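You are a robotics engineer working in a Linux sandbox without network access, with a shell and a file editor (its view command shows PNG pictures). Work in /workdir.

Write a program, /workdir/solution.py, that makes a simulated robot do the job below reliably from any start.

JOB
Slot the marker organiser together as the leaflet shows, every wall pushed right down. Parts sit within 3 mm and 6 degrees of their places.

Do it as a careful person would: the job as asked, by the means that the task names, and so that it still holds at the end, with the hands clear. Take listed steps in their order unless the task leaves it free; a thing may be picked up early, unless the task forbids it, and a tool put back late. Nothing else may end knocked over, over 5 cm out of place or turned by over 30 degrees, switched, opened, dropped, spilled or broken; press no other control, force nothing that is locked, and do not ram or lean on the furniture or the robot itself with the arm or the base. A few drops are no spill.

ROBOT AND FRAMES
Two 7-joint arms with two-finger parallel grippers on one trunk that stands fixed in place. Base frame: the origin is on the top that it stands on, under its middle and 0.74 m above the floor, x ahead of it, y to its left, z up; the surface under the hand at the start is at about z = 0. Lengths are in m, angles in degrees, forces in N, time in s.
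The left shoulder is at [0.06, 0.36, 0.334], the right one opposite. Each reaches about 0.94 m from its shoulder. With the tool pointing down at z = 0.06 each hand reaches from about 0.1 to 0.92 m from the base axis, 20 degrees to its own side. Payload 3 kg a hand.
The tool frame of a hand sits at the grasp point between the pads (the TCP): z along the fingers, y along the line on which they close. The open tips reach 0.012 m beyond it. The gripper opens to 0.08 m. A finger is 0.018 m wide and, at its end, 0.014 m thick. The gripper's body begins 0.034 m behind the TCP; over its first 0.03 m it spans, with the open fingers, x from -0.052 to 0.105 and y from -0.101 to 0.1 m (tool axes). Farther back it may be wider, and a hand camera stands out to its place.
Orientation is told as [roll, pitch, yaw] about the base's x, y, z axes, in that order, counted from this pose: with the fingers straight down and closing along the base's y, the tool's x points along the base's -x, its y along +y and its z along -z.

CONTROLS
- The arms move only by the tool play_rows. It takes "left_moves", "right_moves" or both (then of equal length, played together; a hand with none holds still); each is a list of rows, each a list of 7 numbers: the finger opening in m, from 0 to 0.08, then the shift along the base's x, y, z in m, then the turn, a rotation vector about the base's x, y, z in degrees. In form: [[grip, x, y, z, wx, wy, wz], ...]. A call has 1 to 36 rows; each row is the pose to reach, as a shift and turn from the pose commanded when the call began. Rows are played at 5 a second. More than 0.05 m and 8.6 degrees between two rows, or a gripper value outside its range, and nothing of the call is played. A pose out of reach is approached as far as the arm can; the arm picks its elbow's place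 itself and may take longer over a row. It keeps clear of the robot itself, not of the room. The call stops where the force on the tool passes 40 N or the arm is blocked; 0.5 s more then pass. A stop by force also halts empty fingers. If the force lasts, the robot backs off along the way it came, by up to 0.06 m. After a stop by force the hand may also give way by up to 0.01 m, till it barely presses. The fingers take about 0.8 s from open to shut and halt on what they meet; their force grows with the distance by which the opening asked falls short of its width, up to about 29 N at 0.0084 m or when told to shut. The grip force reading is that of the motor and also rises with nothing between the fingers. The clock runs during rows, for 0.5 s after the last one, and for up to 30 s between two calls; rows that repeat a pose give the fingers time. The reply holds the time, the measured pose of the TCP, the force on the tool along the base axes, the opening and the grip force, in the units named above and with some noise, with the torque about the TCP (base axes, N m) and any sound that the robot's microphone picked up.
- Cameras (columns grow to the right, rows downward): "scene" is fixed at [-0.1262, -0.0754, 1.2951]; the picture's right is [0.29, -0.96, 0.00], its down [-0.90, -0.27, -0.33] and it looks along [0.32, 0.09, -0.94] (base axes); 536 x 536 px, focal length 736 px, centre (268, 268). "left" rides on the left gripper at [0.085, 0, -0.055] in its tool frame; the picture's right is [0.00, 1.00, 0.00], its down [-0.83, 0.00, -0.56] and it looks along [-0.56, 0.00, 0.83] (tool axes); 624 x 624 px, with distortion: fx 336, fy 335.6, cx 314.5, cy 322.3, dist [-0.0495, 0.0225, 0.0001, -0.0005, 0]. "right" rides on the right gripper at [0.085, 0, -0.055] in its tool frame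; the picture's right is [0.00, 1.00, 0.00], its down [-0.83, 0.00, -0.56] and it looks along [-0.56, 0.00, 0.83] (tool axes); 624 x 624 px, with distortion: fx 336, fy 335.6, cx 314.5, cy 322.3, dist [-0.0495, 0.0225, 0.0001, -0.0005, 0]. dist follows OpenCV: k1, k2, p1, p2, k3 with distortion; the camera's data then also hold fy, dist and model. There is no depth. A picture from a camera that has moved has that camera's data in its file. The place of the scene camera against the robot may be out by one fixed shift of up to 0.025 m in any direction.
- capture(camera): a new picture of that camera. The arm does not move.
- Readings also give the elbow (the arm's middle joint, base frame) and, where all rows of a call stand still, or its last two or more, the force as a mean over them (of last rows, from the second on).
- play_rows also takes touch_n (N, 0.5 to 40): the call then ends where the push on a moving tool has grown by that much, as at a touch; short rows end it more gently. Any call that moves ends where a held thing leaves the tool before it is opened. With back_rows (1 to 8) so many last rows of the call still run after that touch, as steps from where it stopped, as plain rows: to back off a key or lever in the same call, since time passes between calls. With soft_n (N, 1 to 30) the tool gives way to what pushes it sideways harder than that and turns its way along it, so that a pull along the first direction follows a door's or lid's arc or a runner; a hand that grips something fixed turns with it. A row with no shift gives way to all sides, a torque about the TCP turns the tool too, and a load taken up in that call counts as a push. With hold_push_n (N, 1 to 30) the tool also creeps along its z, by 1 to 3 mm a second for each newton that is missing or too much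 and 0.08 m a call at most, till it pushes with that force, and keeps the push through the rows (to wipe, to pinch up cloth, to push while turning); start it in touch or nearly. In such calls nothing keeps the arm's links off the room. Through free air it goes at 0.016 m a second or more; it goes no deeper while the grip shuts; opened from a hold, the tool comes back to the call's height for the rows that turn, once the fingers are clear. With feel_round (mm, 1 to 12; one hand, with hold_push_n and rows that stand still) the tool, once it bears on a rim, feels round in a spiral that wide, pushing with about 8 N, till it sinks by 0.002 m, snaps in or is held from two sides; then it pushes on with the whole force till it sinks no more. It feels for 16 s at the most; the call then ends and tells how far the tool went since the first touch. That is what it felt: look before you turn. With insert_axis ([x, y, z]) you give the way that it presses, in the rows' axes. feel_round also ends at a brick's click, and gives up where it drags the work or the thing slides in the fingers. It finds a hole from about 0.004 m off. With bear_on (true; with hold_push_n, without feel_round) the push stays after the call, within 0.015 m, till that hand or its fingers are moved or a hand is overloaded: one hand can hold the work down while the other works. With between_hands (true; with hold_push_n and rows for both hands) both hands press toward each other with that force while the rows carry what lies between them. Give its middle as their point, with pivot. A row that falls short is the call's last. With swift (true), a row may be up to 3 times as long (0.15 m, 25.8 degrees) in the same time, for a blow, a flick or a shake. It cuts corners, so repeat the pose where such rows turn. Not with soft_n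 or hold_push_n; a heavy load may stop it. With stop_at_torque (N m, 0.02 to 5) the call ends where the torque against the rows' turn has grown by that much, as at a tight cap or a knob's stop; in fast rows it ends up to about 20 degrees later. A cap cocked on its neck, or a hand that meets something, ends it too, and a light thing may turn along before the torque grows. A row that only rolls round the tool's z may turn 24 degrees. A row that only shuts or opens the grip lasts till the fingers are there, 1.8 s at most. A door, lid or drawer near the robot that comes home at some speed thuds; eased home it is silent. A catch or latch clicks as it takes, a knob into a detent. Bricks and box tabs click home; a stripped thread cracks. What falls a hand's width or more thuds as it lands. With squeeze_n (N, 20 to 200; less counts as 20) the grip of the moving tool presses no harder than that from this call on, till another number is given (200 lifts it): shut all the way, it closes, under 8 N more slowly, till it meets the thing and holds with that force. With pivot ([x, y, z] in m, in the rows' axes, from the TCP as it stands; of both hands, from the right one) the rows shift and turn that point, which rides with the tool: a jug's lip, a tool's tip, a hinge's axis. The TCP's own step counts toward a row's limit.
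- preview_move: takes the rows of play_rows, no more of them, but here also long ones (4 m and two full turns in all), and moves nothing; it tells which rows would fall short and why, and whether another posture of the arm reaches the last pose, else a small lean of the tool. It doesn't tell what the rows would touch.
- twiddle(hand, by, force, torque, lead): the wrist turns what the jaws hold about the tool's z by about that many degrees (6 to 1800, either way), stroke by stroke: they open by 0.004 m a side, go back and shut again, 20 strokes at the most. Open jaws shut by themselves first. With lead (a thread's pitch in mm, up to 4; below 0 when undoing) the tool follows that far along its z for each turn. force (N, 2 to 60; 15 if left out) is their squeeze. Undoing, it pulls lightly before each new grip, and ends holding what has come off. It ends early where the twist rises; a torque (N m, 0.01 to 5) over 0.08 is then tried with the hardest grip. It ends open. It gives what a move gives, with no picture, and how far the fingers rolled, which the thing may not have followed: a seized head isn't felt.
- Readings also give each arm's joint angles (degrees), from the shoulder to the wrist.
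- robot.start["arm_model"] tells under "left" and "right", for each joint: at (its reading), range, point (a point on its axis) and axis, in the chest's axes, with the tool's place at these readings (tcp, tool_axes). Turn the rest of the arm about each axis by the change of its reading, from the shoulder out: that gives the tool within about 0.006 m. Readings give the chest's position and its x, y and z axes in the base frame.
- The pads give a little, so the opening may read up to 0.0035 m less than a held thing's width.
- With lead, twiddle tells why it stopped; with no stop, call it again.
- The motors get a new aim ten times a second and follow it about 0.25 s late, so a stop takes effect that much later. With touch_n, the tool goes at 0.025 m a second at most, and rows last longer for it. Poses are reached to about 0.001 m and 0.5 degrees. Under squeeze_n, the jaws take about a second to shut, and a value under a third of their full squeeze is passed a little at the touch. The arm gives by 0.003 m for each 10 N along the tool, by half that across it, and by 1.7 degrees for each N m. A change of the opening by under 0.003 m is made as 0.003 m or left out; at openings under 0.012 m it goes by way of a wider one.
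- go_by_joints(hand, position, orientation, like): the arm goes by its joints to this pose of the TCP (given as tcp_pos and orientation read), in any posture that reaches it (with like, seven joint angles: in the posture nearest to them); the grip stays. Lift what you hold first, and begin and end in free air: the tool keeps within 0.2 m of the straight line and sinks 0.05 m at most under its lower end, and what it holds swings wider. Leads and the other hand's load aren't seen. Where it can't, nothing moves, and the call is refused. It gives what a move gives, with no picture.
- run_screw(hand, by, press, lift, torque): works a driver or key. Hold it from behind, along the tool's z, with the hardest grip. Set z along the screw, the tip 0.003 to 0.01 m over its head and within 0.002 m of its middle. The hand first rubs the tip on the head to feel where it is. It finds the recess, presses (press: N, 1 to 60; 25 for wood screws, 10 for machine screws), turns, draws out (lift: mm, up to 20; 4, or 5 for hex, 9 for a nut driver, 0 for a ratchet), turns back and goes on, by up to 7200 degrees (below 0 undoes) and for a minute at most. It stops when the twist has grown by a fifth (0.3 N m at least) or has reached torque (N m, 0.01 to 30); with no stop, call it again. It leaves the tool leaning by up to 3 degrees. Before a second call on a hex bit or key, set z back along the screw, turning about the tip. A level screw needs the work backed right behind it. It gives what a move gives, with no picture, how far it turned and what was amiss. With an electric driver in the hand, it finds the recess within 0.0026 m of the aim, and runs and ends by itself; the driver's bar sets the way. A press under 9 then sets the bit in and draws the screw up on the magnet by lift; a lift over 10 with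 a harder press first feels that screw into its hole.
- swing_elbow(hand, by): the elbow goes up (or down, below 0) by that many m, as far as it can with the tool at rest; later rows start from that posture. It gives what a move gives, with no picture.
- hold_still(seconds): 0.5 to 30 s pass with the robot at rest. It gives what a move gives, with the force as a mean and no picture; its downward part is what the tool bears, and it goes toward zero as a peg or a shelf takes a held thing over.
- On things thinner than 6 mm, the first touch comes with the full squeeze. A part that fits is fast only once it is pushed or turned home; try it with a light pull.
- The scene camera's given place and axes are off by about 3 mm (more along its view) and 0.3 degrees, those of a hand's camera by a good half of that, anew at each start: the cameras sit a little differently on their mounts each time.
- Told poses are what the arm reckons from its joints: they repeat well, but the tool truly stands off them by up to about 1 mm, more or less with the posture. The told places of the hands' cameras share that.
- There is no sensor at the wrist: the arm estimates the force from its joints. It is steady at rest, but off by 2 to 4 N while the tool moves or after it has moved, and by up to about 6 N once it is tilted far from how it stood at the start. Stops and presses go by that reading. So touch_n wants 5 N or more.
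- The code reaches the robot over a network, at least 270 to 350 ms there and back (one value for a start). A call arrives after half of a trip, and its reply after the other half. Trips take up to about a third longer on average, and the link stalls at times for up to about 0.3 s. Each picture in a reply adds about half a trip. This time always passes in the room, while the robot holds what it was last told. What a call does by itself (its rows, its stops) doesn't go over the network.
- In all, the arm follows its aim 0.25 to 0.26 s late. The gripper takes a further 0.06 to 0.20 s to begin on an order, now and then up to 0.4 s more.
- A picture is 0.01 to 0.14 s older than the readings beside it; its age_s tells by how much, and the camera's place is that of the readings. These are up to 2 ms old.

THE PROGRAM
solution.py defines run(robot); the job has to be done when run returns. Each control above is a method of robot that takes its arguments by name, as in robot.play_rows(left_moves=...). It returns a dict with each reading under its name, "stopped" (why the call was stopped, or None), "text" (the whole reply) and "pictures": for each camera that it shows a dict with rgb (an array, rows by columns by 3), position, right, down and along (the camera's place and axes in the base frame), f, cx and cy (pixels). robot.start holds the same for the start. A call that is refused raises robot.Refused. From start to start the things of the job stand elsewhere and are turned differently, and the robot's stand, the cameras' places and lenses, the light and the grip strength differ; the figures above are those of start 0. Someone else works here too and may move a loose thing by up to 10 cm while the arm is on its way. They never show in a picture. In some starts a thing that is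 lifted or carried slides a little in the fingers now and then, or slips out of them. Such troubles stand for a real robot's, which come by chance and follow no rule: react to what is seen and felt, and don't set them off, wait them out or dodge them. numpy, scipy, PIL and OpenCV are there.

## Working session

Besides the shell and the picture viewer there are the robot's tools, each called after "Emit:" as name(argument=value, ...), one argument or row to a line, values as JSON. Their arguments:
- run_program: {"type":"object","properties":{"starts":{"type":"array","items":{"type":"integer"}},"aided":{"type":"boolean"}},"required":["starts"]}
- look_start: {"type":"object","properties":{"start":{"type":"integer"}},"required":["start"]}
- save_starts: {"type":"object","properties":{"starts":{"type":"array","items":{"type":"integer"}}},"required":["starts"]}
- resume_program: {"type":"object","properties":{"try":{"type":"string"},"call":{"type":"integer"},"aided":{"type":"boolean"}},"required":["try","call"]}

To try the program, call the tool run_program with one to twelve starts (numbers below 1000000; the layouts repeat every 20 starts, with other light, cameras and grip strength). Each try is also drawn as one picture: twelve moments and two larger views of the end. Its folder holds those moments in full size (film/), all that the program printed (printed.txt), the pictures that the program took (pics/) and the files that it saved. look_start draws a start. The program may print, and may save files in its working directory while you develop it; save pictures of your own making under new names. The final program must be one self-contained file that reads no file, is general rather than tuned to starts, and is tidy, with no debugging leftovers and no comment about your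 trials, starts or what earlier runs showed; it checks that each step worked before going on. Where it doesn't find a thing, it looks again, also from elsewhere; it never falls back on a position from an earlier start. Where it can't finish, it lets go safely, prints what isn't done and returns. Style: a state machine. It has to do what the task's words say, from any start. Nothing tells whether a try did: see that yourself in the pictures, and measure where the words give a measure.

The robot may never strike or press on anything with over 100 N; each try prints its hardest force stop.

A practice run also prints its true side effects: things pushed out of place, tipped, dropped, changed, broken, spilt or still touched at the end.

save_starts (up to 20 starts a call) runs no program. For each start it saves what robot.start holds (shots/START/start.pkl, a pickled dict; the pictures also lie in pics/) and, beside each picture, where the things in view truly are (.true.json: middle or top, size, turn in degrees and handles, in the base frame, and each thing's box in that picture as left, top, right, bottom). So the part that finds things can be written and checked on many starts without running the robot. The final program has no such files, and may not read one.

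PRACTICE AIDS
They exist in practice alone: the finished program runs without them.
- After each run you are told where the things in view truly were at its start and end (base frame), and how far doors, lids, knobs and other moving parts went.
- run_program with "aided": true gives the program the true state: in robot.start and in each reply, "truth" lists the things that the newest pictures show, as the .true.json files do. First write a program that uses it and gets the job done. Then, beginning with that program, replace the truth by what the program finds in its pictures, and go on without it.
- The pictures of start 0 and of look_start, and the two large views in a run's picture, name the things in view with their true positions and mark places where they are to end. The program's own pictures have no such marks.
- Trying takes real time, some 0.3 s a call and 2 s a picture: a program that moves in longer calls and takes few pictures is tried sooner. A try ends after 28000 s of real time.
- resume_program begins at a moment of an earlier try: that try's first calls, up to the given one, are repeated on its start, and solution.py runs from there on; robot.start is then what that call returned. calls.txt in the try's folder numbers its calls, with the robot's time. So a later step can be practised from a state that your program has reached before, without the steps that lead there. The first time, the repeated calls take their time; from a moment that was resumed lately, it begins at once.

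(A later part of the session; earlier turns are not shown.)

```bash
cd /workdir; cat src/a_geo.py src/b_kit.py src/c_vis.py
```

```text
import collections
import contextlib
import functools
import itertools

import cv2
import numpy as np
from scipy.spatial.transform import Rotation

MM = 0.001
DEG = np.pi / 180
X, Y, Z = np.eye(3)
RNG = np.random.default_rng(0)


def frame(position=(0, 0, 0), roll=0.0, pitch=0.0, yaw=0.0):
    """A 4 x 4 pose from a position and turns about x, y and z in degrees."""
    pose = np.eye(4)
    pose[:3, :3] = Rotation.from_euler("xyz", [roll, pitch, yaw], degrees=True).as_matrix()
    pose[:3, 3] = position
    return pose


def nudge(step):
    """A 4 x 4 pose from a shift and a rotation vector in radians."""
    pose = np.eye(4)
    pose[:3, :3] = Rotation.from_rotvec(step[3:]).as_matrix()
    pose[:3, 3] = step[:3]
    return pose


def between(first, second):
    """The shift and rotation vector from one pose to another, in the first one's axes."""
    pose = inv(first) @ second
    return np.r_[pose[:3, 3], Rotation.from_matrix(pose[:3, :3]).as_rotvec()]


def inv(pose):
    out = np.eye(4)
    out[:3, :3] = pose[:3, :3].T
    out[:3, 3] = -pose[:3, :3].T @ pose[:3, 3]
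    return out


def carry(pose, points):
    return np.asarray(points) @ pose[:3, :3].T + pose[:3, 3]


def unit(vectors):
    return vectors / (np.linalg.norm(vectors, axis=-1, keepdims=True) + 1e-12)


def spread(shift_mm, turn_deg):
    """Standard deviations of a pose: three shifts and three turns."""
    return np.r_[np.ones(3) * shift_mm * MM, np.ones(3) * turn_deg * DEG]


class Prism:
    """A solid whose outline (anticlockwise, in mm) lies in its x-z plane and is drawn out along y."""

    CELL = 0.25 * MM
    RIM = 12 * MM

    def __init__(self, outline, y_from, y_to):
        self.outline = np.array(outline, float) * MM
        (x0, z0), (x1, z1) = self.outline.min(0), self.outline.max(0)
        self.low, self.high = np.array([x0, y_from * MM, z0]), np.array([x1, y_to * MM, z1])
        self.field = None
        if len(outline) > 4:
            size = np.ceil(((self.high - self.low)[[2, 0]] + 2 * self.RIM) / self.CELL).astype(int)
            solid = np.zeros(size, np.uint8)
            corners = (self.outline - [x0, z0] + self.RIM) / self.CELL
            cv2.fillPoly(solid, [np.round(corners * 16).astype(np.int32)], 1, shift=4)
            self.field = self.CELL * (cv2.distanceTransform(1 - solid, cv2.DIST_L2, 5)
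                                      - cv2.distanceTransform(solid, cv2.DIST_L2, 5) + 1.0 * solid)
        self.edges = self.edge_points()

    @classmethod
    def box(cls, xs, ys, zs):
        return cls([(xs[0], zs[0]), (xs[1], zs[0]), (xs[1], zs[1]), (xs[0], zs[1])], *ys)

    def distance(self, points):
        """Roughly how far points are from the solid; below zero inside it."""
        gaps = np.maximum(self.low - points, points - self.high)
        far = np.linalg.norm(np.maximum(gaps, 0), axis=-1) + np.minimum(gaps.max(-1), 0)
        if self.field is None:
            return far
        cell = np.round((points - self.low + self.RIM) / self.CELL).astype(int)
        flat = self.field[np.clip(cell[..., 2], 0, self.field.shape[0] - 1),
                          np.clip(cell[..., 0], 0, self.field.shape[1] - 1)]
        return np.maximum(far, np.where(flat > 0, np.hypot(flat, np.maximum(gaps[..., 1], 0)), flat))

    def blocks(self, points, eye, margin):
        """Which of the points the solid, grown by a margin, hides from the eye."""
        rays = eye - points
        rays = np.where(np.abs(rays) < 1e-9, 1e-9, rays)
        a, b = (self.low - margin - points) / rays, (self.high + margin - points) / rays
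        enter, leave = np.maximum(np.minimum(a, b).max(1), 0), np.minimum(np.maximum(a, b).min(1), 1)
        hit = enter < leave
        if self.field is not None and hit.any():
            share = enter[hit, None] + (leave - enter)[hit, None] * np.linspace(0.03, 0.97, 12)
            probes = points[hit, None] + share[..., None] * rays[hit, None]
            hit[hit] = (self.distance(probes) < margin).any(1)
        return hit

    def skin(self, pitch):
        """Points all over the bounding box's faces."""
        axes = [np.linspace(a, b, max(2, int(np.ceil((b - a) / pitch)) + 1)) for a, b in zip(self.low, self.high)]
        points = np.stack(np.meshgrid(*axes), -1).reshape(-1, 3)
        return points[((points == self.low) | (points == self.high)).any(1)]

    def inside(self, pitch, margin=0.0):
        """Points on the mid-plane, at least a margin within the outline."""
        xs, zs = (np.arange(self.low[i] + pitch / 2, self.high[i], pitch) for i in (0, 2))
        points = np.stack(np.meshgrid(xs, [(self.low[1] + self.high[1]) / 2], zs), -1).reshape(-1, 3)
        return points[self.distance(points) < -margin]

    def edge_points(self, pitch=3 * MM):
        """Rows of point, tangent and the two faces' normals, spread along every convex edge."""
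        rows = []

        def add(start, end, first, second):
            length = np.linalg.norm(end - start)
            count = max(1, int(length / pitch))
            if length > 3.5 * MM:
                for share in (np.arange(count) + 1) / (count + 1):
                    rows.append([start + share * (end - start), (end - start) / length, first, second])

        corners = np.insert(self.outline, 1, 0, axis=1)
        sides = unit(np.roll(corners, -1, 0) - corners)
        normals = np.cross(Y, sides)
        for i, corner in enumerate(corners):
            for y, face in ((self.low[1], -Y), (self.high[1], Y)):
                add(corner + y * Y, corners[(i + 1) % len(corners)] + y * Y, normals[i], face)
            if normals[i - 1] @ sides[i] < 0:
                add(corner + self.low[1] * Y, corner + self.high[1] * Y, normals[i - 1], normals[i])
        return np.array(rows)


# ---------------------------------------------------------------- the kit, in mm

GROOVES = {"blue": 60, "red": 20, "orange": -20, "yellow": -60}
HEIGHTS = {"blue": 91, "red": 77, "orange": 63, "yellow": 49}
SLOTS = (0, 36, -36, 72, -72)
BASE_HEIGHT, GROOVE_DEPTH, MAT, RAIL_HEIGHT = 20, 8, 9, 14


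def slot(middle, edge, end):
    """The corners of a slot with a chamfered mouth, cut from one edge of an outline."""
    way = np.sign(end - edge)
    side = [(4.4, edge), (2.4, edge + 2 * way), (2.4, end)]
    return [(middle - way * x, z) for x, z in side] + [(middle + way * x, z) for x, z in side[::-1]]


def long_wall(height):
    top = [corner for x in sorted(SLOTS, reverse=True) for corner in slot(x, height, 29)]
    return Prism([(-84, 0.2), (84, 0.2), (85, 1), (85, height - 1.5), (83.5, height), *top,
                  (-83.5, height), (-85, height - 1.5), (-85, 1)], -2, 2)


def cross_wall():
    """Its tall end is at +x."""
    foot = [corner for x in sorted(GROOVES.values()) for corner in slot(x, 0.2, 21)]
    return Prism([(-73.5, 0.2), *foot, (73.5, 0.2), (75, 1.5), (75, 87), (71, 87),
                  (-73, 37.8), (-75, 35.7), (-75, 1.5)], -2, 2)


def base_plate():
    """Its label is at -x, and its grooves run along y."""
    return Prism.box((-82, 82), (-96.2, 96.2), (0, BASE_HEIGHT - 0.4))


def label_sheet():
    return Prism.box((-79.6, -66.4), (-35.1, 35.1), (BASE_HEIGHT, BASE_HEIGHT + 0.3))


def finger_solids():
    """Boxes round the finger on the +y side of a shut hand, in its tool frame."""
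    return [Prism.box((-9, 9), (0, 14), (-8, 12)), Prism.box((-10, 10), (3, 21), (-16, -8)),
            Prism.box((-11, 11), (7, 27), (-25, -16)), Prism.box((-12, 12), (8, 32), (-34, -25))]


def body_solids():
    """Boxes round a hand's body, connector, camera and wrist, in its tool frame."""
    return [Prism.box((-30, 30), (-101, 101), (-110, -34)), Prism.box((-53, -30), (-40, 40), (-80, -35)),
            Prism.box((30, 106), (-20, 20), (-90, -42)), Prism.box((-55, 55), (-55, 55), (-290, -105))]


# ---------------------------------------------------------------- seeing

PAINTS = {
    "blue": [(40, 58, 165), (60, 82, 185)],
    "red": [(130, 34, 33), (150, 60, 60)],
    "orange": [(145, 72, 25), (160, 90, 42)],
    "yellow": [(135, 120, 33), (150, 135, 52)],
    "birch": [(100, 84, 55), (100, 87, 62)],
    "walnut": [(94, 69, 46), (100, 77, 55), (100, 83, 66)],
    "mat": [(43, 52, 49)],
    "white": [(100, 101, 100), (92, 100, 108)],
}
DAYLIGHT = np.array([1.07, 1, 0.9])


def likeness(rgb):
    """For each paint, from 0 to 1: how well colours pass for it, compared with the other paints."""
    hue = unit(rgb + 1)
    misses = {name: 2 - 2 * (hue @ unit(np.array(shades, np.float32)).T).max(-1) for name, shades in PAINTS.items()}
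    least = np.min(list(misses.values()), 0)
    return {name: np.exp((least - miss) / (2 * 0.05 ** 2)) for name, miss in misses.items()}


class Thing:
    """Something with a pose that pictures can correct. With a host, it rides on that."""

    def __init__(self, name, pose, shape=None, paint=None, host=None):
        self.name, self.local, self.shape, self.paint, self.host = name, pose, shape, paint, host
        self.doubt = None

    @property
    def pose(self):
        return self.local if self.host is None else self.host.pose @ self.local

    def put(self, pose, host=None):
        self.host, self.local = host, pose if host is None else inv(host.pose) @ pose


class View:
    """One picture of a hand camera."""

    def __init__(self, picture, mount, tint):
        self.picture, self.mount = picture, mount
        self.told = np.eye(4)
        self.told[:3] = np.transpose([picture[key] for key in ("right", "down", "along", "position")])
        u, _, vt = np.linalg.svd(self.told[:3, :3])
        self.told[:3, :3] = u @ vt
        self.slack = Thing("slack", np.eye(4))
        self.rgb = cv2.GaussianBlur(np.float32(picture["rgb"] * tint), (0, 0), 0.6)
        self.screens = []

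    @property
    def eye(self):
        return self.told @ self.slack.pose @ self.mount.pose

    def shares(self):
        """Each paint's share of each pixel."""
        likes = {paint: like ** 4 for paint, like in likeness(self.rgb).items()}
        total = sum(likes.values())
        return {paint: (like / total).astype(np.float16) for paint, like in likes.items()}

    def project(self, points):
        """Pixel positions of points; those that are not in the picture are flagged."""
        local = carry(inv(self.eye), points)
        depth = np.maximum(local[..., 2], 1e-3)
        x, y = local[..., 0] / depth, local[..., 1] / depth
        r2 = np.minimum(x * x + y * y, 4)
        k1, k2, p1, p2, k3 = self.picture.get("dist", np.zeros(5))
        radial = 1 + r2 * (k1 + r2 * (k2 + r2 * k3))
        u = self.picture["cx"] + self.picture["f"] * (x * radial + 2 * p1 * x * y + p2 * (r2 + 2 * x * x))
        v = self.picture["cy"] + self.picture.get("fy", self.picture["f"]) * (
            y * radial + p1 * (r2 + 2 * y * y) + 2 * p2 * x * y)
        rows, columns = self.rgb.shape[:2]
        return np.stack([u, v], -1), (depth > 0.01) & (u > 3) & (u < columns - 4) & (v > 3) & (v < rows - 4)

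    def hidden(self, points, things):
        """Which points are hidden by the hands or by the given things."""
        eye = self.eye[:3, 3]
        lifted = points + 1.0 * MM * unit(eye - points)
        hidden = np.zeros(len(points), bool)
        solids = [(pose, shape, 1.5 * MM) for pose, shape in self.screens]
        for pose, shape, margin in solids + [(thing.pose, thing.shape, -0.1 * MM) for thing in things]:
            back = inv(pose)
            if shape.distance(carry(back, eye)) > 3 * MM:
                hidden |= shape.blocks(carry(back, lifted), carry(back, eye), margin)
        return hidden


def lookup(image, pixels):
    flat = pixels.reshape(len(pixels), -1, 2).astype(np.float32)
    values = cv2.remap(image, flat, None, cv2.INTER_LINEAR, borderMode=cv2.BORDER_REPLICATE)
    return values.reshape(pixels.shape[:-1] + image.shape[2:])


class Outline:
    """The visible edge points of a thing in a view, each with the picture's edges near it."""

    def __init__(self, thing, view, scene, reach):
        self.thing, self.view, self.reach = thing, view, reach
        edges, turn = thing.shape.edges, thing.pose[:3, :3]
        points, eye = carry(thing.pose, edges[:, 0]), view.eye
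        facing = np.einsum("nkj,nj->nk", edges[:, 2:] @ turn.T, unit(eye[:3, 3] - points)) > 0
        across = (np.abs(edges[:, 1, 1]) > 0.9) & (thing.shape.field is not None)
        keep = view.project(points)[1] & facing.any(1) & (across | ~facing.all(1))
        keep[keep] = ~view.hidden(points[keep], scene)
        self.count = int(keep.sum())
        if not self.count:
            return
        edges, points, across, crease = edges[keep], points[keep], across[keep], facing[keep].all(1)
        self.points = points
        self.pixels = view.project(points)[0]
        slopes = np.stack([view.project(points + 1e-5 * axis)[0] - self.pixels for axis in (X, Y, Z)], -1) / 1e-5
        along = np.einsum("nij,nj->ni", slopes, edges[:, 1] @ turn.T)
        tangent = unit(along)
        self.normal = tangent[:, ::-1] * [1, -1]
        gain = np.einsum("ni,nij->nj", self.normal, slopes)
        outward, darker = (edges[:, 2] + edges[:, 3]) @ turn.T, (edges[:, 2] - edges[:, 3]) @ turn.T
        outward[crease] = -darker[crease] * darker[crease, 2:]
        sign = np.sign((gain * outward).sum(1) + 1e-12)[:, None]
        self.normal, self.gain = self.normal * sign, gain * sign
        length = np.linalg.norm(along, axis=1) * MM
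        self.trust = np.where(across, np.clip(2 * length - 2, 0, 5), np.minimum(length, 1))
        self.find_edges(tangent, across)

    def find_edges(self, tangent, across):
        """Edges where the thing's paint ends. Across a wall's rim, a step into the shade counts as well."""
        steps = np.arange(-self.reach - 3, self.reach + 3.1, 0.5)
        line = self.pixels[:, None] + steps[:, None] * self.normal[:, None]
        profile = np.mean([lookup(self.view.rgb, line + k * tangent[:, None]) for k in (-1.5, 0, 1.5)], 0)
        slope = (profile[:, 6:-2] - profile[:, 2:-6]) / 2
        inside, outside = (likeness(part)[self.thing.paint] for part in (profile[:, :-8], profile[:, 8:]))
        shade = slope @ unit(np.array(PAINTS[self.thing.paint][0]))
        plain = ~across[:, None] | (shade > 0)
        strength = np.sqrt(np.maximum((slope ** 2).sum(-1) - 0.85 * plain * shade ** 2, 0))
        before, here, after = strength[:, :-2], strength[:, 1:-1], strength[:, 2:]
        weight = (here > before) * (here >= after) * here ** 2 / (here ** 2 + 1.5 ** 2)
        weight *= (inside * (1 - 0.7 * plain * outside))[:, 1:-1]
        place = steps[5:-5] + 0.25 * (before - after) / np.minimum(before - 2 * here + after, -1e-6)
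        best = np.argsort(-weight, 1)[:, :3 + self.reach // 6]
        self.offsets = np.take_along_axis(place, best, 1)
        self.weights = np.take_along_axis(weight, best, 1)

    def table(self, shifts, blur):
        """Like match, for many sets of shifts at once, without the distances."""
        grid = np.arange(-self.reach - 6, self.reach + 6.1, 0.5)
        fits = (self.weights[:, None] * np.exp(-0.5 * ((self.offsets[:, None] - grid[:, None]) / blur) ** 2)).max(-1)
        return fits[np.arange(self.count), np.clip(np.round((shifts - grid[0]) * 2), 0, len(grid) - 1).astype(int)]

    def match(self, shifts, blur):
        """For shifts along the normals: how well each point meets an edge, and how far off that is."""
        misses = self.offsets - shifts[..., None]
        fits = self.weights * np.exp(-0.5 * (misses / blur) ** 2)
        best = fits.argmax(-1)[..., None]
        return np.take_along_axis(fits, best, -1)[..., 0], np.take_along_axis(misses, best, -1)[..., 0]

    def slopes(self, variable):
        """How the points shift along their normals with a step of a pose, or None if they do not."""
        if variable in (self.thing, self.thing.host):
            pose, sign = variable.pose, 1
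        elif variable in (self.view.mount, self.view.slack):
            pose, sign = self.view.eye, -1
        else:
            return None
        gain = sign * self.gain @ pose[:3, :3]
        return np.c_[gain, np.cross(carry(inv(pose), self.points), gain)]


def outlines(things, views, scene, reach):
    found = [Outline(thing, view, scene, reach) for thing in things for view in views]
    return [outline for outline in found if outline.count]


def search(variable, lines, sigma, pivot=(0, 0, 0)):
    """Shift a pose to where the outlines meet most edges, by sampling steps of shrinking size."""
    basis = np.eye(6)
    basis[3:, :3] = np.cross(pivot, np.eye(3))
    basis *= sigma[:, None]
    slopes = [basis @ line.slopes(variable).T for line in lines]
    best = np.zeros((1, 6))
    for size, count, blur in ((1, 2500, 2.5), (0.25, 1200, 1.5), (0.08, 600, 1.0)):
        steps = best[np.arange(count) % len(best)] + RNG.normal(size=(count, 6)) * size
        steps[:len(best)] = best
        score = -0.5 * (steps ** 2).sum(1)
        for line, slope in zip(lines, slopes):
            score += line.table(steps @ slope, blur) @ line.trust
        best = steps[np.argsort(-score)[:12]]
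    variable.local = variable.local @ nudge(best[0] @ basis)


def refine(things, views, scene, priors, reaches=(4, 3)):
    """Least squares on the matched edges. Priors map each free pose to its mean and standard deviations."""
    free = list(priors)
    stiffness = np.concatenate([priors[variable][1] ** -2.0 for variable in free])
    for reach in reaches:
        lines = outlines(things, views, scene, reach)
        slopes = [np.hstack([np.zeros((line.count, 6)) if line.slopes(v) is None else line.slopes(v) for v in free])
                  for line in lines]
        drift = np.concatenate([between(priors[variable][0], variable.local) for variable in free])
        step = np.zeros(len(drift))
        for blur in reach * np.array([0.6, 0.45, 0.3, 0.25, 0.25]):
            normal, pull = np.diag(stiffness), -stiffness * (drift + step)
            for line, slope in zip(lines, slopes):
                weight, miss = line.match(slope @ step, blur)
                weighted = slope.T * weight * line.trust
                normal, pull = normal + weighted @ slope, pull + weighted @ miss
            step += np.linalg.solve(normal, pull)
        for i, variable in enumerate(free):
            variable.local = variable.local @ nudge(step[6 * i:6 * i + 6])
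    doubt = np.sqrt(np.diag(np.linalg.inv(normal)))
    for i, variable in enumerate(free):
        variable.doubt = doubt[6 * i:6 * i + 6]


def support(things, views, scene):
    """The share of the visible edge points that lie on edges of the pictures, and their number."""
    lines = outlines(things, views, scene, 3)
    total = sum(line.trust.sum() for line in lines)
    return sum(line.match(np.zeros(line.count), 1.2)[0] @ line.trust for line in lines) / (total + 1e-6), total
```

```bash
cd /workdir; cat src/d_arm.py src/e_world.py
```

```text
# ---------------------------------------------------------------- moving

DOWN = np.diag([-1.0, 1, -1, 1])
CAMERA = np.array([0.085, 0, -0.055])
FLANGE = np.array([0, 0, -0.207])
UPPER_ARM, FOREARM, FOREARM_KINK, WRIST_OFFSET = 0.327, 0.393, 12 * DEG, 0.088
REST_JOINTS = [-3, -27, 0, 108, 0, 98, -108]
GIVE = 0.3 * MM  # how far the arm gives along the tool, for each newton


class Trouble(Exception):
    """A step did not work out."""


def wrapped(angle):
    return (angle + 180) % 360 - 180


def tool_pose(position, yaw, lean=(0, 0)):
    """A tool pose from its yaw and from its lean, a rotation vector about x and y in degrees."""
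    return nudge(np.r_[position, np.array(lean) * DEG, 0]) @ frame(yaw=yaw) @ DOWN


def shortest_turn(start, end):
    axis = np.cross(start, end)
    return unit(axis) * np.arctan2(np.linalg.norm(axis), start @ end)


def coordinates(pose):
    """Position, lean and yaw of a tool pose."""
    lean = shortest_turn(-Z, pose[:3, 2])
    upright = nudge(np.r_[0, 0, 0, -lean]) @ pose @ DOWN
    return np.r_[pose[:3, 3], lean[:2] / DEG, np.arctan2(upright[1, 0], upright[0, 0]) / DEG]


def from_coordinates(stop):
    return tool_pose(stop[:3], stop[5], stop[3:5])


def shifted(pose, shift):
    return frame(shift) @ pose


def raised(pose, level):
    return shifted(pose, Z * max(0, level - pose[2, 3]))


def backed(pose, distance):
    return pose @ frame(-Z * distance)


def viewpoint(target, azimuth, elevation, distance, aside=18, spin=0):
    """The tool pose whose camera sees a target from a given side, clear of the fingers."""
    outward = frame(pitch=-elevation, yaw=azimuth)[:3, 0]
    pose = tool_pose((0, 0, 0), azimuth + 180 + spin)
    gaze = pose[:3, :3] @ [-np.sin(aside * DEG), 0, np.cos(aside * DEG)]
    pose = nudge(np.r_[0, 0, 0, shortest_turn(gaze, -outward)]) @ pose
    return shifted(pose, target + distance * outward - pose[:3, :3] @ CAMERA)


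FINGER, BODY = finger_solids(), body_solids()
FINGER_SKIN = np.vstack([solid.skin(3.5 * MM) for solid in FINGER])
BODY_SKIN = np.vstack([solid.skin(pitch * MM) for solid, pitch in zip(BODY, (7, 9, 9, 20))])


def finger_poses(opening):
    return [frame((0, opening / 2, 0)), frame((0, -opening / 2, 0), yaw=180)]


def hand_solids(pose, opening):
    return [(pose, solid) for solid in BODY] + [(pose @ side, solid) for side in finger_poses(opening)
                                                for solid in FINGER]


@functools.lru_cache
def hand_points(opening):
    return np.vstack([BODY_SKIN] + [carry(side, FINGER_SKIN) for side in finger_poses(opening)])


class Hand:
    """One arm with its gripper and camera."""

    def __init__(self, rig, side):
        self.rig, self.side, self.other = rig, side, None
        model = rig.robot.start["arm_model"][side]
        self.shoulder = np.add(model["point"][0], rig.robot.start["chest position"])
        self.outward = np.sign(self.shoulder[1])
        self.rest = tool_pose((0.45, 0.42 * self.outward, 0.58), -100 * self.outward)
        self.roll_middle = np.mean(model["range"][-1])
        self.mount, self.tint = Thing("mount", np.eye(4)), DAYLIGHT
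        self.grip = min(self.opening, 0.08)

    def reading(self, name):
        return self.rig.readings[f"{self.side}_{name}"]

    @property
    def pose(self):
        return frame(self.reading("tcp_pos"), *self.reading("orientation")) @ DOWN

    @property
    def opening(self):
        return self.reading("gripper_width")

    def wrist_state(self, pose):
        """With the elbow up: the wrist's distance from the shoulder, its bend, and its roll from mid-range."""
        z, flange = pose[:3, 2], carry(pose, FLANGE) - self.shoulder
        offset = ahead = unit(flange - z * (flange @ z))
        for _ in range(4):
            wrist = flange - WRIST_OFFSET * offset
            reach = np.linalg.norm(wrist)
            dip = np.arccos(min((reach ** 2 + FOREARM ** 2 - UPPER_ARM ** 2) / (2 * reach * FOREARM), 1)) + FOREARM_KINK
            forearm = unit(wrist) * np.cos(dip) - unit(Z * reach ** 2 - wrist * wrist[2]) * np.sin(dip)
            aligned = forearm @ z
            offset = unit(offset + unit(forearm - z * aligned + 0.3 * ahead * max(aligned, 0) ** 8))
        roll = -self.outward * np.arctan2(offset @ pose[:3, 1], -offset @ pose[:3, 0]) / DEG
        return reach, np.arccos(np.clip(aligned, -1, 1)) / DEG, wrapped(roll - self.roll_middle)

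    def strain(self, pose):
        """How awkward a pose is for the arm. Below 1 it is within easy reach."""
        reach, bend, roll = self.wrist_state(pose)
        return max(abs(reach - 0.4625) / 0.2275, bend / 170, abs(roll) / 152)

    def route(self, poses):
        """Coordinates from here through the poses, with each yaw on the side that the wrist can roll to."""
        def overturn(end):
            rolls = [self.wrist_state(from_coordinates(stop))[2] for stop in np.linspace(stops[-1], end, 8)]
            return max(np.abs(np.unwrap(rolls, period=360)).max(), 162)

        stops = [coordinates(self.pose)]
        for pose in poses:
            stop = coordinates(pose)
            turn = wrapped(stop[5] - stops[-1][5])
            ends = [np.r_[stop[:5], stops[-1][5] + change] for change in (turn, turn - 360 * np.sign(turn))]
            stops.append(min(ends, key=overturn) if abs(turn) > 30 else ends[0])
        return stops

    def path(self, poses, step=0.04, turn=8.0):
        """Tool poses about one step apart, from here through the poses, bowed out where they pass the shoulder."""
        stops, path = self.route(poses), []
        for start, end in zip(stops, stops[1:]):
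            change = end - start
            angle = np.linalg.norm(change[3:5]) + abs(change[5])
            count = max(1, int(np.ceil(max(np.linalg.norm(change[:3]) / step, angle / turn))))
            nearest = min(0.32, *(np.linalg.norm(stop[:2] - self.shoulder[:2]) for stop in (start, end)))
            for stop in np.linspace(start, end, count + 1)[1:]:
                arm = stop[:2] - self.shoulder[:2]
                stop[:2] += unit(arm) * np.clip(nearest - np.linalg.norm(arm), 0, 0.06)
                path.append(from_coordinates(stop))
        return path

    def rows(self, origin, path):
        turns = Rotation.from_matrix([pose[:3, :3] @ origin[:3, :3].T for pose in path]).as_rotvec(degrees=True)
        return {f"{self.side}_moves": [[float(self.grip), *map(float, pose[:3, 3] - origin[:3, 3]), *map(float, turn)]
                                       for pose, turn in zip(path, turns)]}

    def play(self, path, free=False, **options):
        """Play a path that starts at the measured pose. Gives the reason if it was stopped.

        In free air it is played in pieces, and the elbow is kept up in between."""
        origin = self.pose
        for piece in np.array_split(path, -(-len(path) // (12 if free else 36))):
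            self.rig.readings = self.rig.robot.play_rows(**self.rows(origin, piece), **options)
            origin, stopped = piece[-1], self.rig.readings["stopped"]
            if stopped or not self.near(origin, 0.02, 8):
                break
            if free:
                self.raise_elbow()
        return stopped

    def raise_elbow(self):
        """Undo the elbow's drift to the side, where the room's walls may be."""
        sideways = unit(np.cross(Z, carry(self.pose, FLANGE) - self.shoulder))
        if abs((self.reading("elbow") - self.shoulder) @ sideways) > 0.05:
            self.rig.readings = self.rig.robot.swing_elbow(hand=self.side, by=0.2)

    def near(self, pose, distance=5 * MM, angle=3):
        miss = between(self.pose, pose)
        return np.linalg.norm(miss[:3]) < distance and np.linalg.norm(miss[3:]) < angle * DEG

    def go(self, *poses, step=0.04, **options):
        """Move through the poses, and make sure that the hand arrived."""
        stopped = self.play(self.path(poses, step), **options)
        if stopped or not self.near(poses[-1]):
            raise Trouble(stopped or f"the {self.side} hand fell short")

    def untwist(self):
        """At rest, take up the usual posture again."""
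        if np.abs(np.subtract(self.reading("joint angles"), REST_JOINTS)).max() > 40:
            self.rig.readings = self.rig.robot.go_by_joints(
                hand=self.side, position=self.reading("tcp_pos"), orientation=self.reading("orientation"),
                like=REST_JOINTS)

        self.grip = opening
        self.play([self.pose])

    def reaches(self, *poses):
        preview = self.rig.robot.preview_move(**self.rows(self.pose, self.path(poses, 0.2, 40)))
        return "every row is in reach" in preview["text"]

    def wiggle(self):
        """Shift a little to each side, keeping up the push."""
        pose = self.pose
        ways = [unit(pose[:3, axis] * [1, 1, 0]) * size * MM for axis, size in ((0, 1.6), (1, 1.0))]
        self.play([shifted(pose, way * side) for way in ways for side in (1, 1, -1, -1, -1, 0)])

    def lower(self, goal, stop, limit):
        """Go straight down to a height over a goal until the push passes a limit in N. Gives the height reached.

        The push is told from how far the arm has given. The hand yields sideways, and wiggles where it sticks."""
        aim, calm, wiggled = self.pose[2, 3], np.array(self.reading("force")), []
        while True:
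            pose = self.pose
            height, sag = pose[2, 3] - goal[2, 3], pose[2, 3] - aim
            if height < stop + 1 * MM:
                break
            if sag > 11 * GIVE and height > 1.5 * MM and not any(
                    abs(height - before) < 1.5 * MM and sag < pushed + 6 * GIVE for before, pushed in wiggled):
                wiggled.append((height, sag))
                self.wiggle()
            elif sag > limit * GIVE:
                break
            else:
                pull = (self.reading("force") - calm)[:2]
                if sag < 1.2 * MM and not wiggled and np.abs(pull).max() < 4:
                    side = 0.6 * (goal[:2, 3] - pose[:2, 3])
                    turn = np.clip(Rotation.from_matrix((goal @ inv(pose))[:3, :3]).as_rotvec() * 0.6, -DEG, DEG)
                    pose[:3, :3] = Rotation.from_rotvec(turn).as_matrix() @ pose[:3, :3]
                else:
                    side = (pull - np.clip(pull, -1.5, 1.5)) * GIVE / 2
                drop = np.clip(height - max(stop, 0), 1.5 * MM, 4 * MM if sag < 1.2 * MM else 1.5 * MM)
                self.play([shifted(pose, [*np.clip(side, -0.8 * MM, 0.8 * MM), -drop * share]) for share in (0.5, 1)])
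                aim -= drop
            if self.rig.readings["stopped"]:
                raise Trouble(self.rig.readings["stopped"])
        if sag > 7 * GIVE:
            self.play([shifted(self.pose, Z * (sag - 1 * MM))])
        return height

    def look(self):
        view = View(self.rig.robot.capture(camera=self.side)["pictures"][self.side], self.mount, self.tint)
        view.screens = [solid for hand in self.rig.hands for solid in hand_solids(hand.pose, hand.opening)]
        return view


# ---------------------------------------------------------------- the bench and what stands on it

class Wall(Thing):
    """A wall of the kit. Its seat is where it belongs, in the base's frame."""

    def __init__(self, name, shape, paint, seat=None):
        super().__init__(name, None, shape, paint)
        self.seat = seat
        self.is_cross = paint == "birch"
        self.ways_round = [np.eye(4)] + [frame(yaw=180)] * (not self.is_cross)
        self.points = np.vstack([shape.edges[:, 0], shape.inside(4 * MM)])

    def height(self, x):
        """The height of the top edge at a place along the wall, slots aside."""
        if not self.is_cross:
            return self.shape.high[2]
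        return np.interp(x, [-73 * MM, 71 * MM], [37.8 * MM, 87 * MM])

    @property
    def entry(self):
        """How high over its seat the foot first meets the groove or a slot."""
        return (HEIGHTS["blue"] - GROOVE_DEPTH if self.is_cross else GROOVE_DEPTH) * MM

    def end_heights(self, base):
        """How far the two ends of the foot are over their places."""
        return carry(inv(base.pose @ self.seat) @ self.pose, [self.shape.low * X, self.shape.high * X])[:, 2]

    def lean(self, base):
        return between(base.pose @ self.seat, self.pose)[3] / DEG


class Bench:
    """What is known about the board, the base and the walls."""

    def __init__(self):
        self.base = Thing("base", None, base_plate(), "walnut")
        self.label = Thing("label", np.eye(4), label_sheet(), "white", self.base)
        floor = (BASE_HEIGHT - GROOVE_DEPTH) * MM
        self.long_walls = [Wall(name, long_wall(HEIGHTS[name]), name, frame((x * MM, 0, floor), yaw=90))
                           for name, x in GROOVES.items()]
        shape = cross_wall()
        self.cross_walls = [Wall("cross wall", shape, "birch") for _ in SLOTS]
        self.board = self.leaflet = None
        self.rails = []

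    @property
    def walls(self):
        return [wall for wall in self.long_walls + self.cross_walls if wall.local is not None]

    @property
    def built(self):
        return [self.base] + [wall for wall in self.walls if wall.host is self.base]

    @property
    def loose(self):
        return [wall for wall in self.walls if wall.host is None]

    @property
    def things(self):
        return ([] if self.base.local is None else [self.base]) + self.walls + self.rails

    def set_board(self, pose, depth, width):
        """The leaflet leans back behind the board; that whole strip is kept clear."""
        self.board = Thing("board", pose, Prism.box((-depth / 2, depth / 2), (-width / 2, width / 2), (-20, MAT)), "mat")
        self.leaflet = Thing("leaflet", pose @ frame((depth / 2 * MM, 0, 0)),
                             Prism([(15, 0), (240, 0), (240, 270), (200, 272), (158, 270)], -450, 450))

    def add_racks(self):
        """Two rails run square under each row of walls."""
        self.rails = []
        for row, gauge in ((self.long_walls, 50), (self.cross_walls, 40)):
            poses = [wall.pose for wall in row if wall in self.loose]
            if poses:
                feet = carry(inv(poses[0]), [pose[:3, 3] for pose in poses]) / MM
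                span = (feet[:, 1].min() - 15, feet[:, 1].max() + 15)
                self.rails += [Thing("rail", poses[0], Prism.box((x - 6, x + 6), span, (0, RAIL_HEIGHT)))
                               for x in np.median(feet[:, 0]) + np.array([-gauge, gauge])]

    def due(self):
        """The walls that can fill the leaflet's next place, with that place as their seat."""
        walls = [wall for wall in self.long_walls if wall.host is not self.base][:1]
        if not walls:
            walls = [wall for wall in self.cross_walls if wall.host is not self.base]
            taken = [round(wall.seat[1, 3] / MM) for wall in self.cross_walls if wall.host is self.base]
            for wall in walls:
                wall.seat = next(frame((0, y * MM, BASE_HEIGHT * MM)) for y in SLOTS if y not in taken)
        return walls

    def adopt(self, wall):
        """Count a wall as in the base if it stands in its own groove or slots, however high."""
        for pose in [wall.pose @ way for way in wall.ways_round]:
            local = inv(self.base.pose) @ pose
            miss = np.abs(between(wall.seat, local))
            if (miss < np.r_[8 * MM, 4 * MM, wall.entry - 2 * MM, np.radians([14, 10, 4])]).all():
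                wall.host, wall.local = self.base, local
        return wall.host is self.base

    def solids(self, *without):
        return [(thing.pose, thing.shape) for thing in self.things + [self.board, self.leaflet]
                if thing is not None and thing not in without]


def clearance(points, solids, enough=0.03, floor=0):
    """The least distance from points to the table top or any solid, up to a limit."""
    least = min(enough, points[:, 2].min() - floor)
    low, high = points.min(0), points.max(0)
    for pose, shape in solids:
        middle = carry(pose, (shape.low + shape.high) / 2)
        reach = np.abs(pose[:3, :3]) @ (shape.high - shape.low) / 2 + enough
        if (middle + reach > low).all() and (middle - reach < high).all():
            close = points[(np.abs(points - middle) < reach).all(1)]
            if len(close):
                least = min(least, shape.distance(carry(inv(pose), close)).min())
    return least
```

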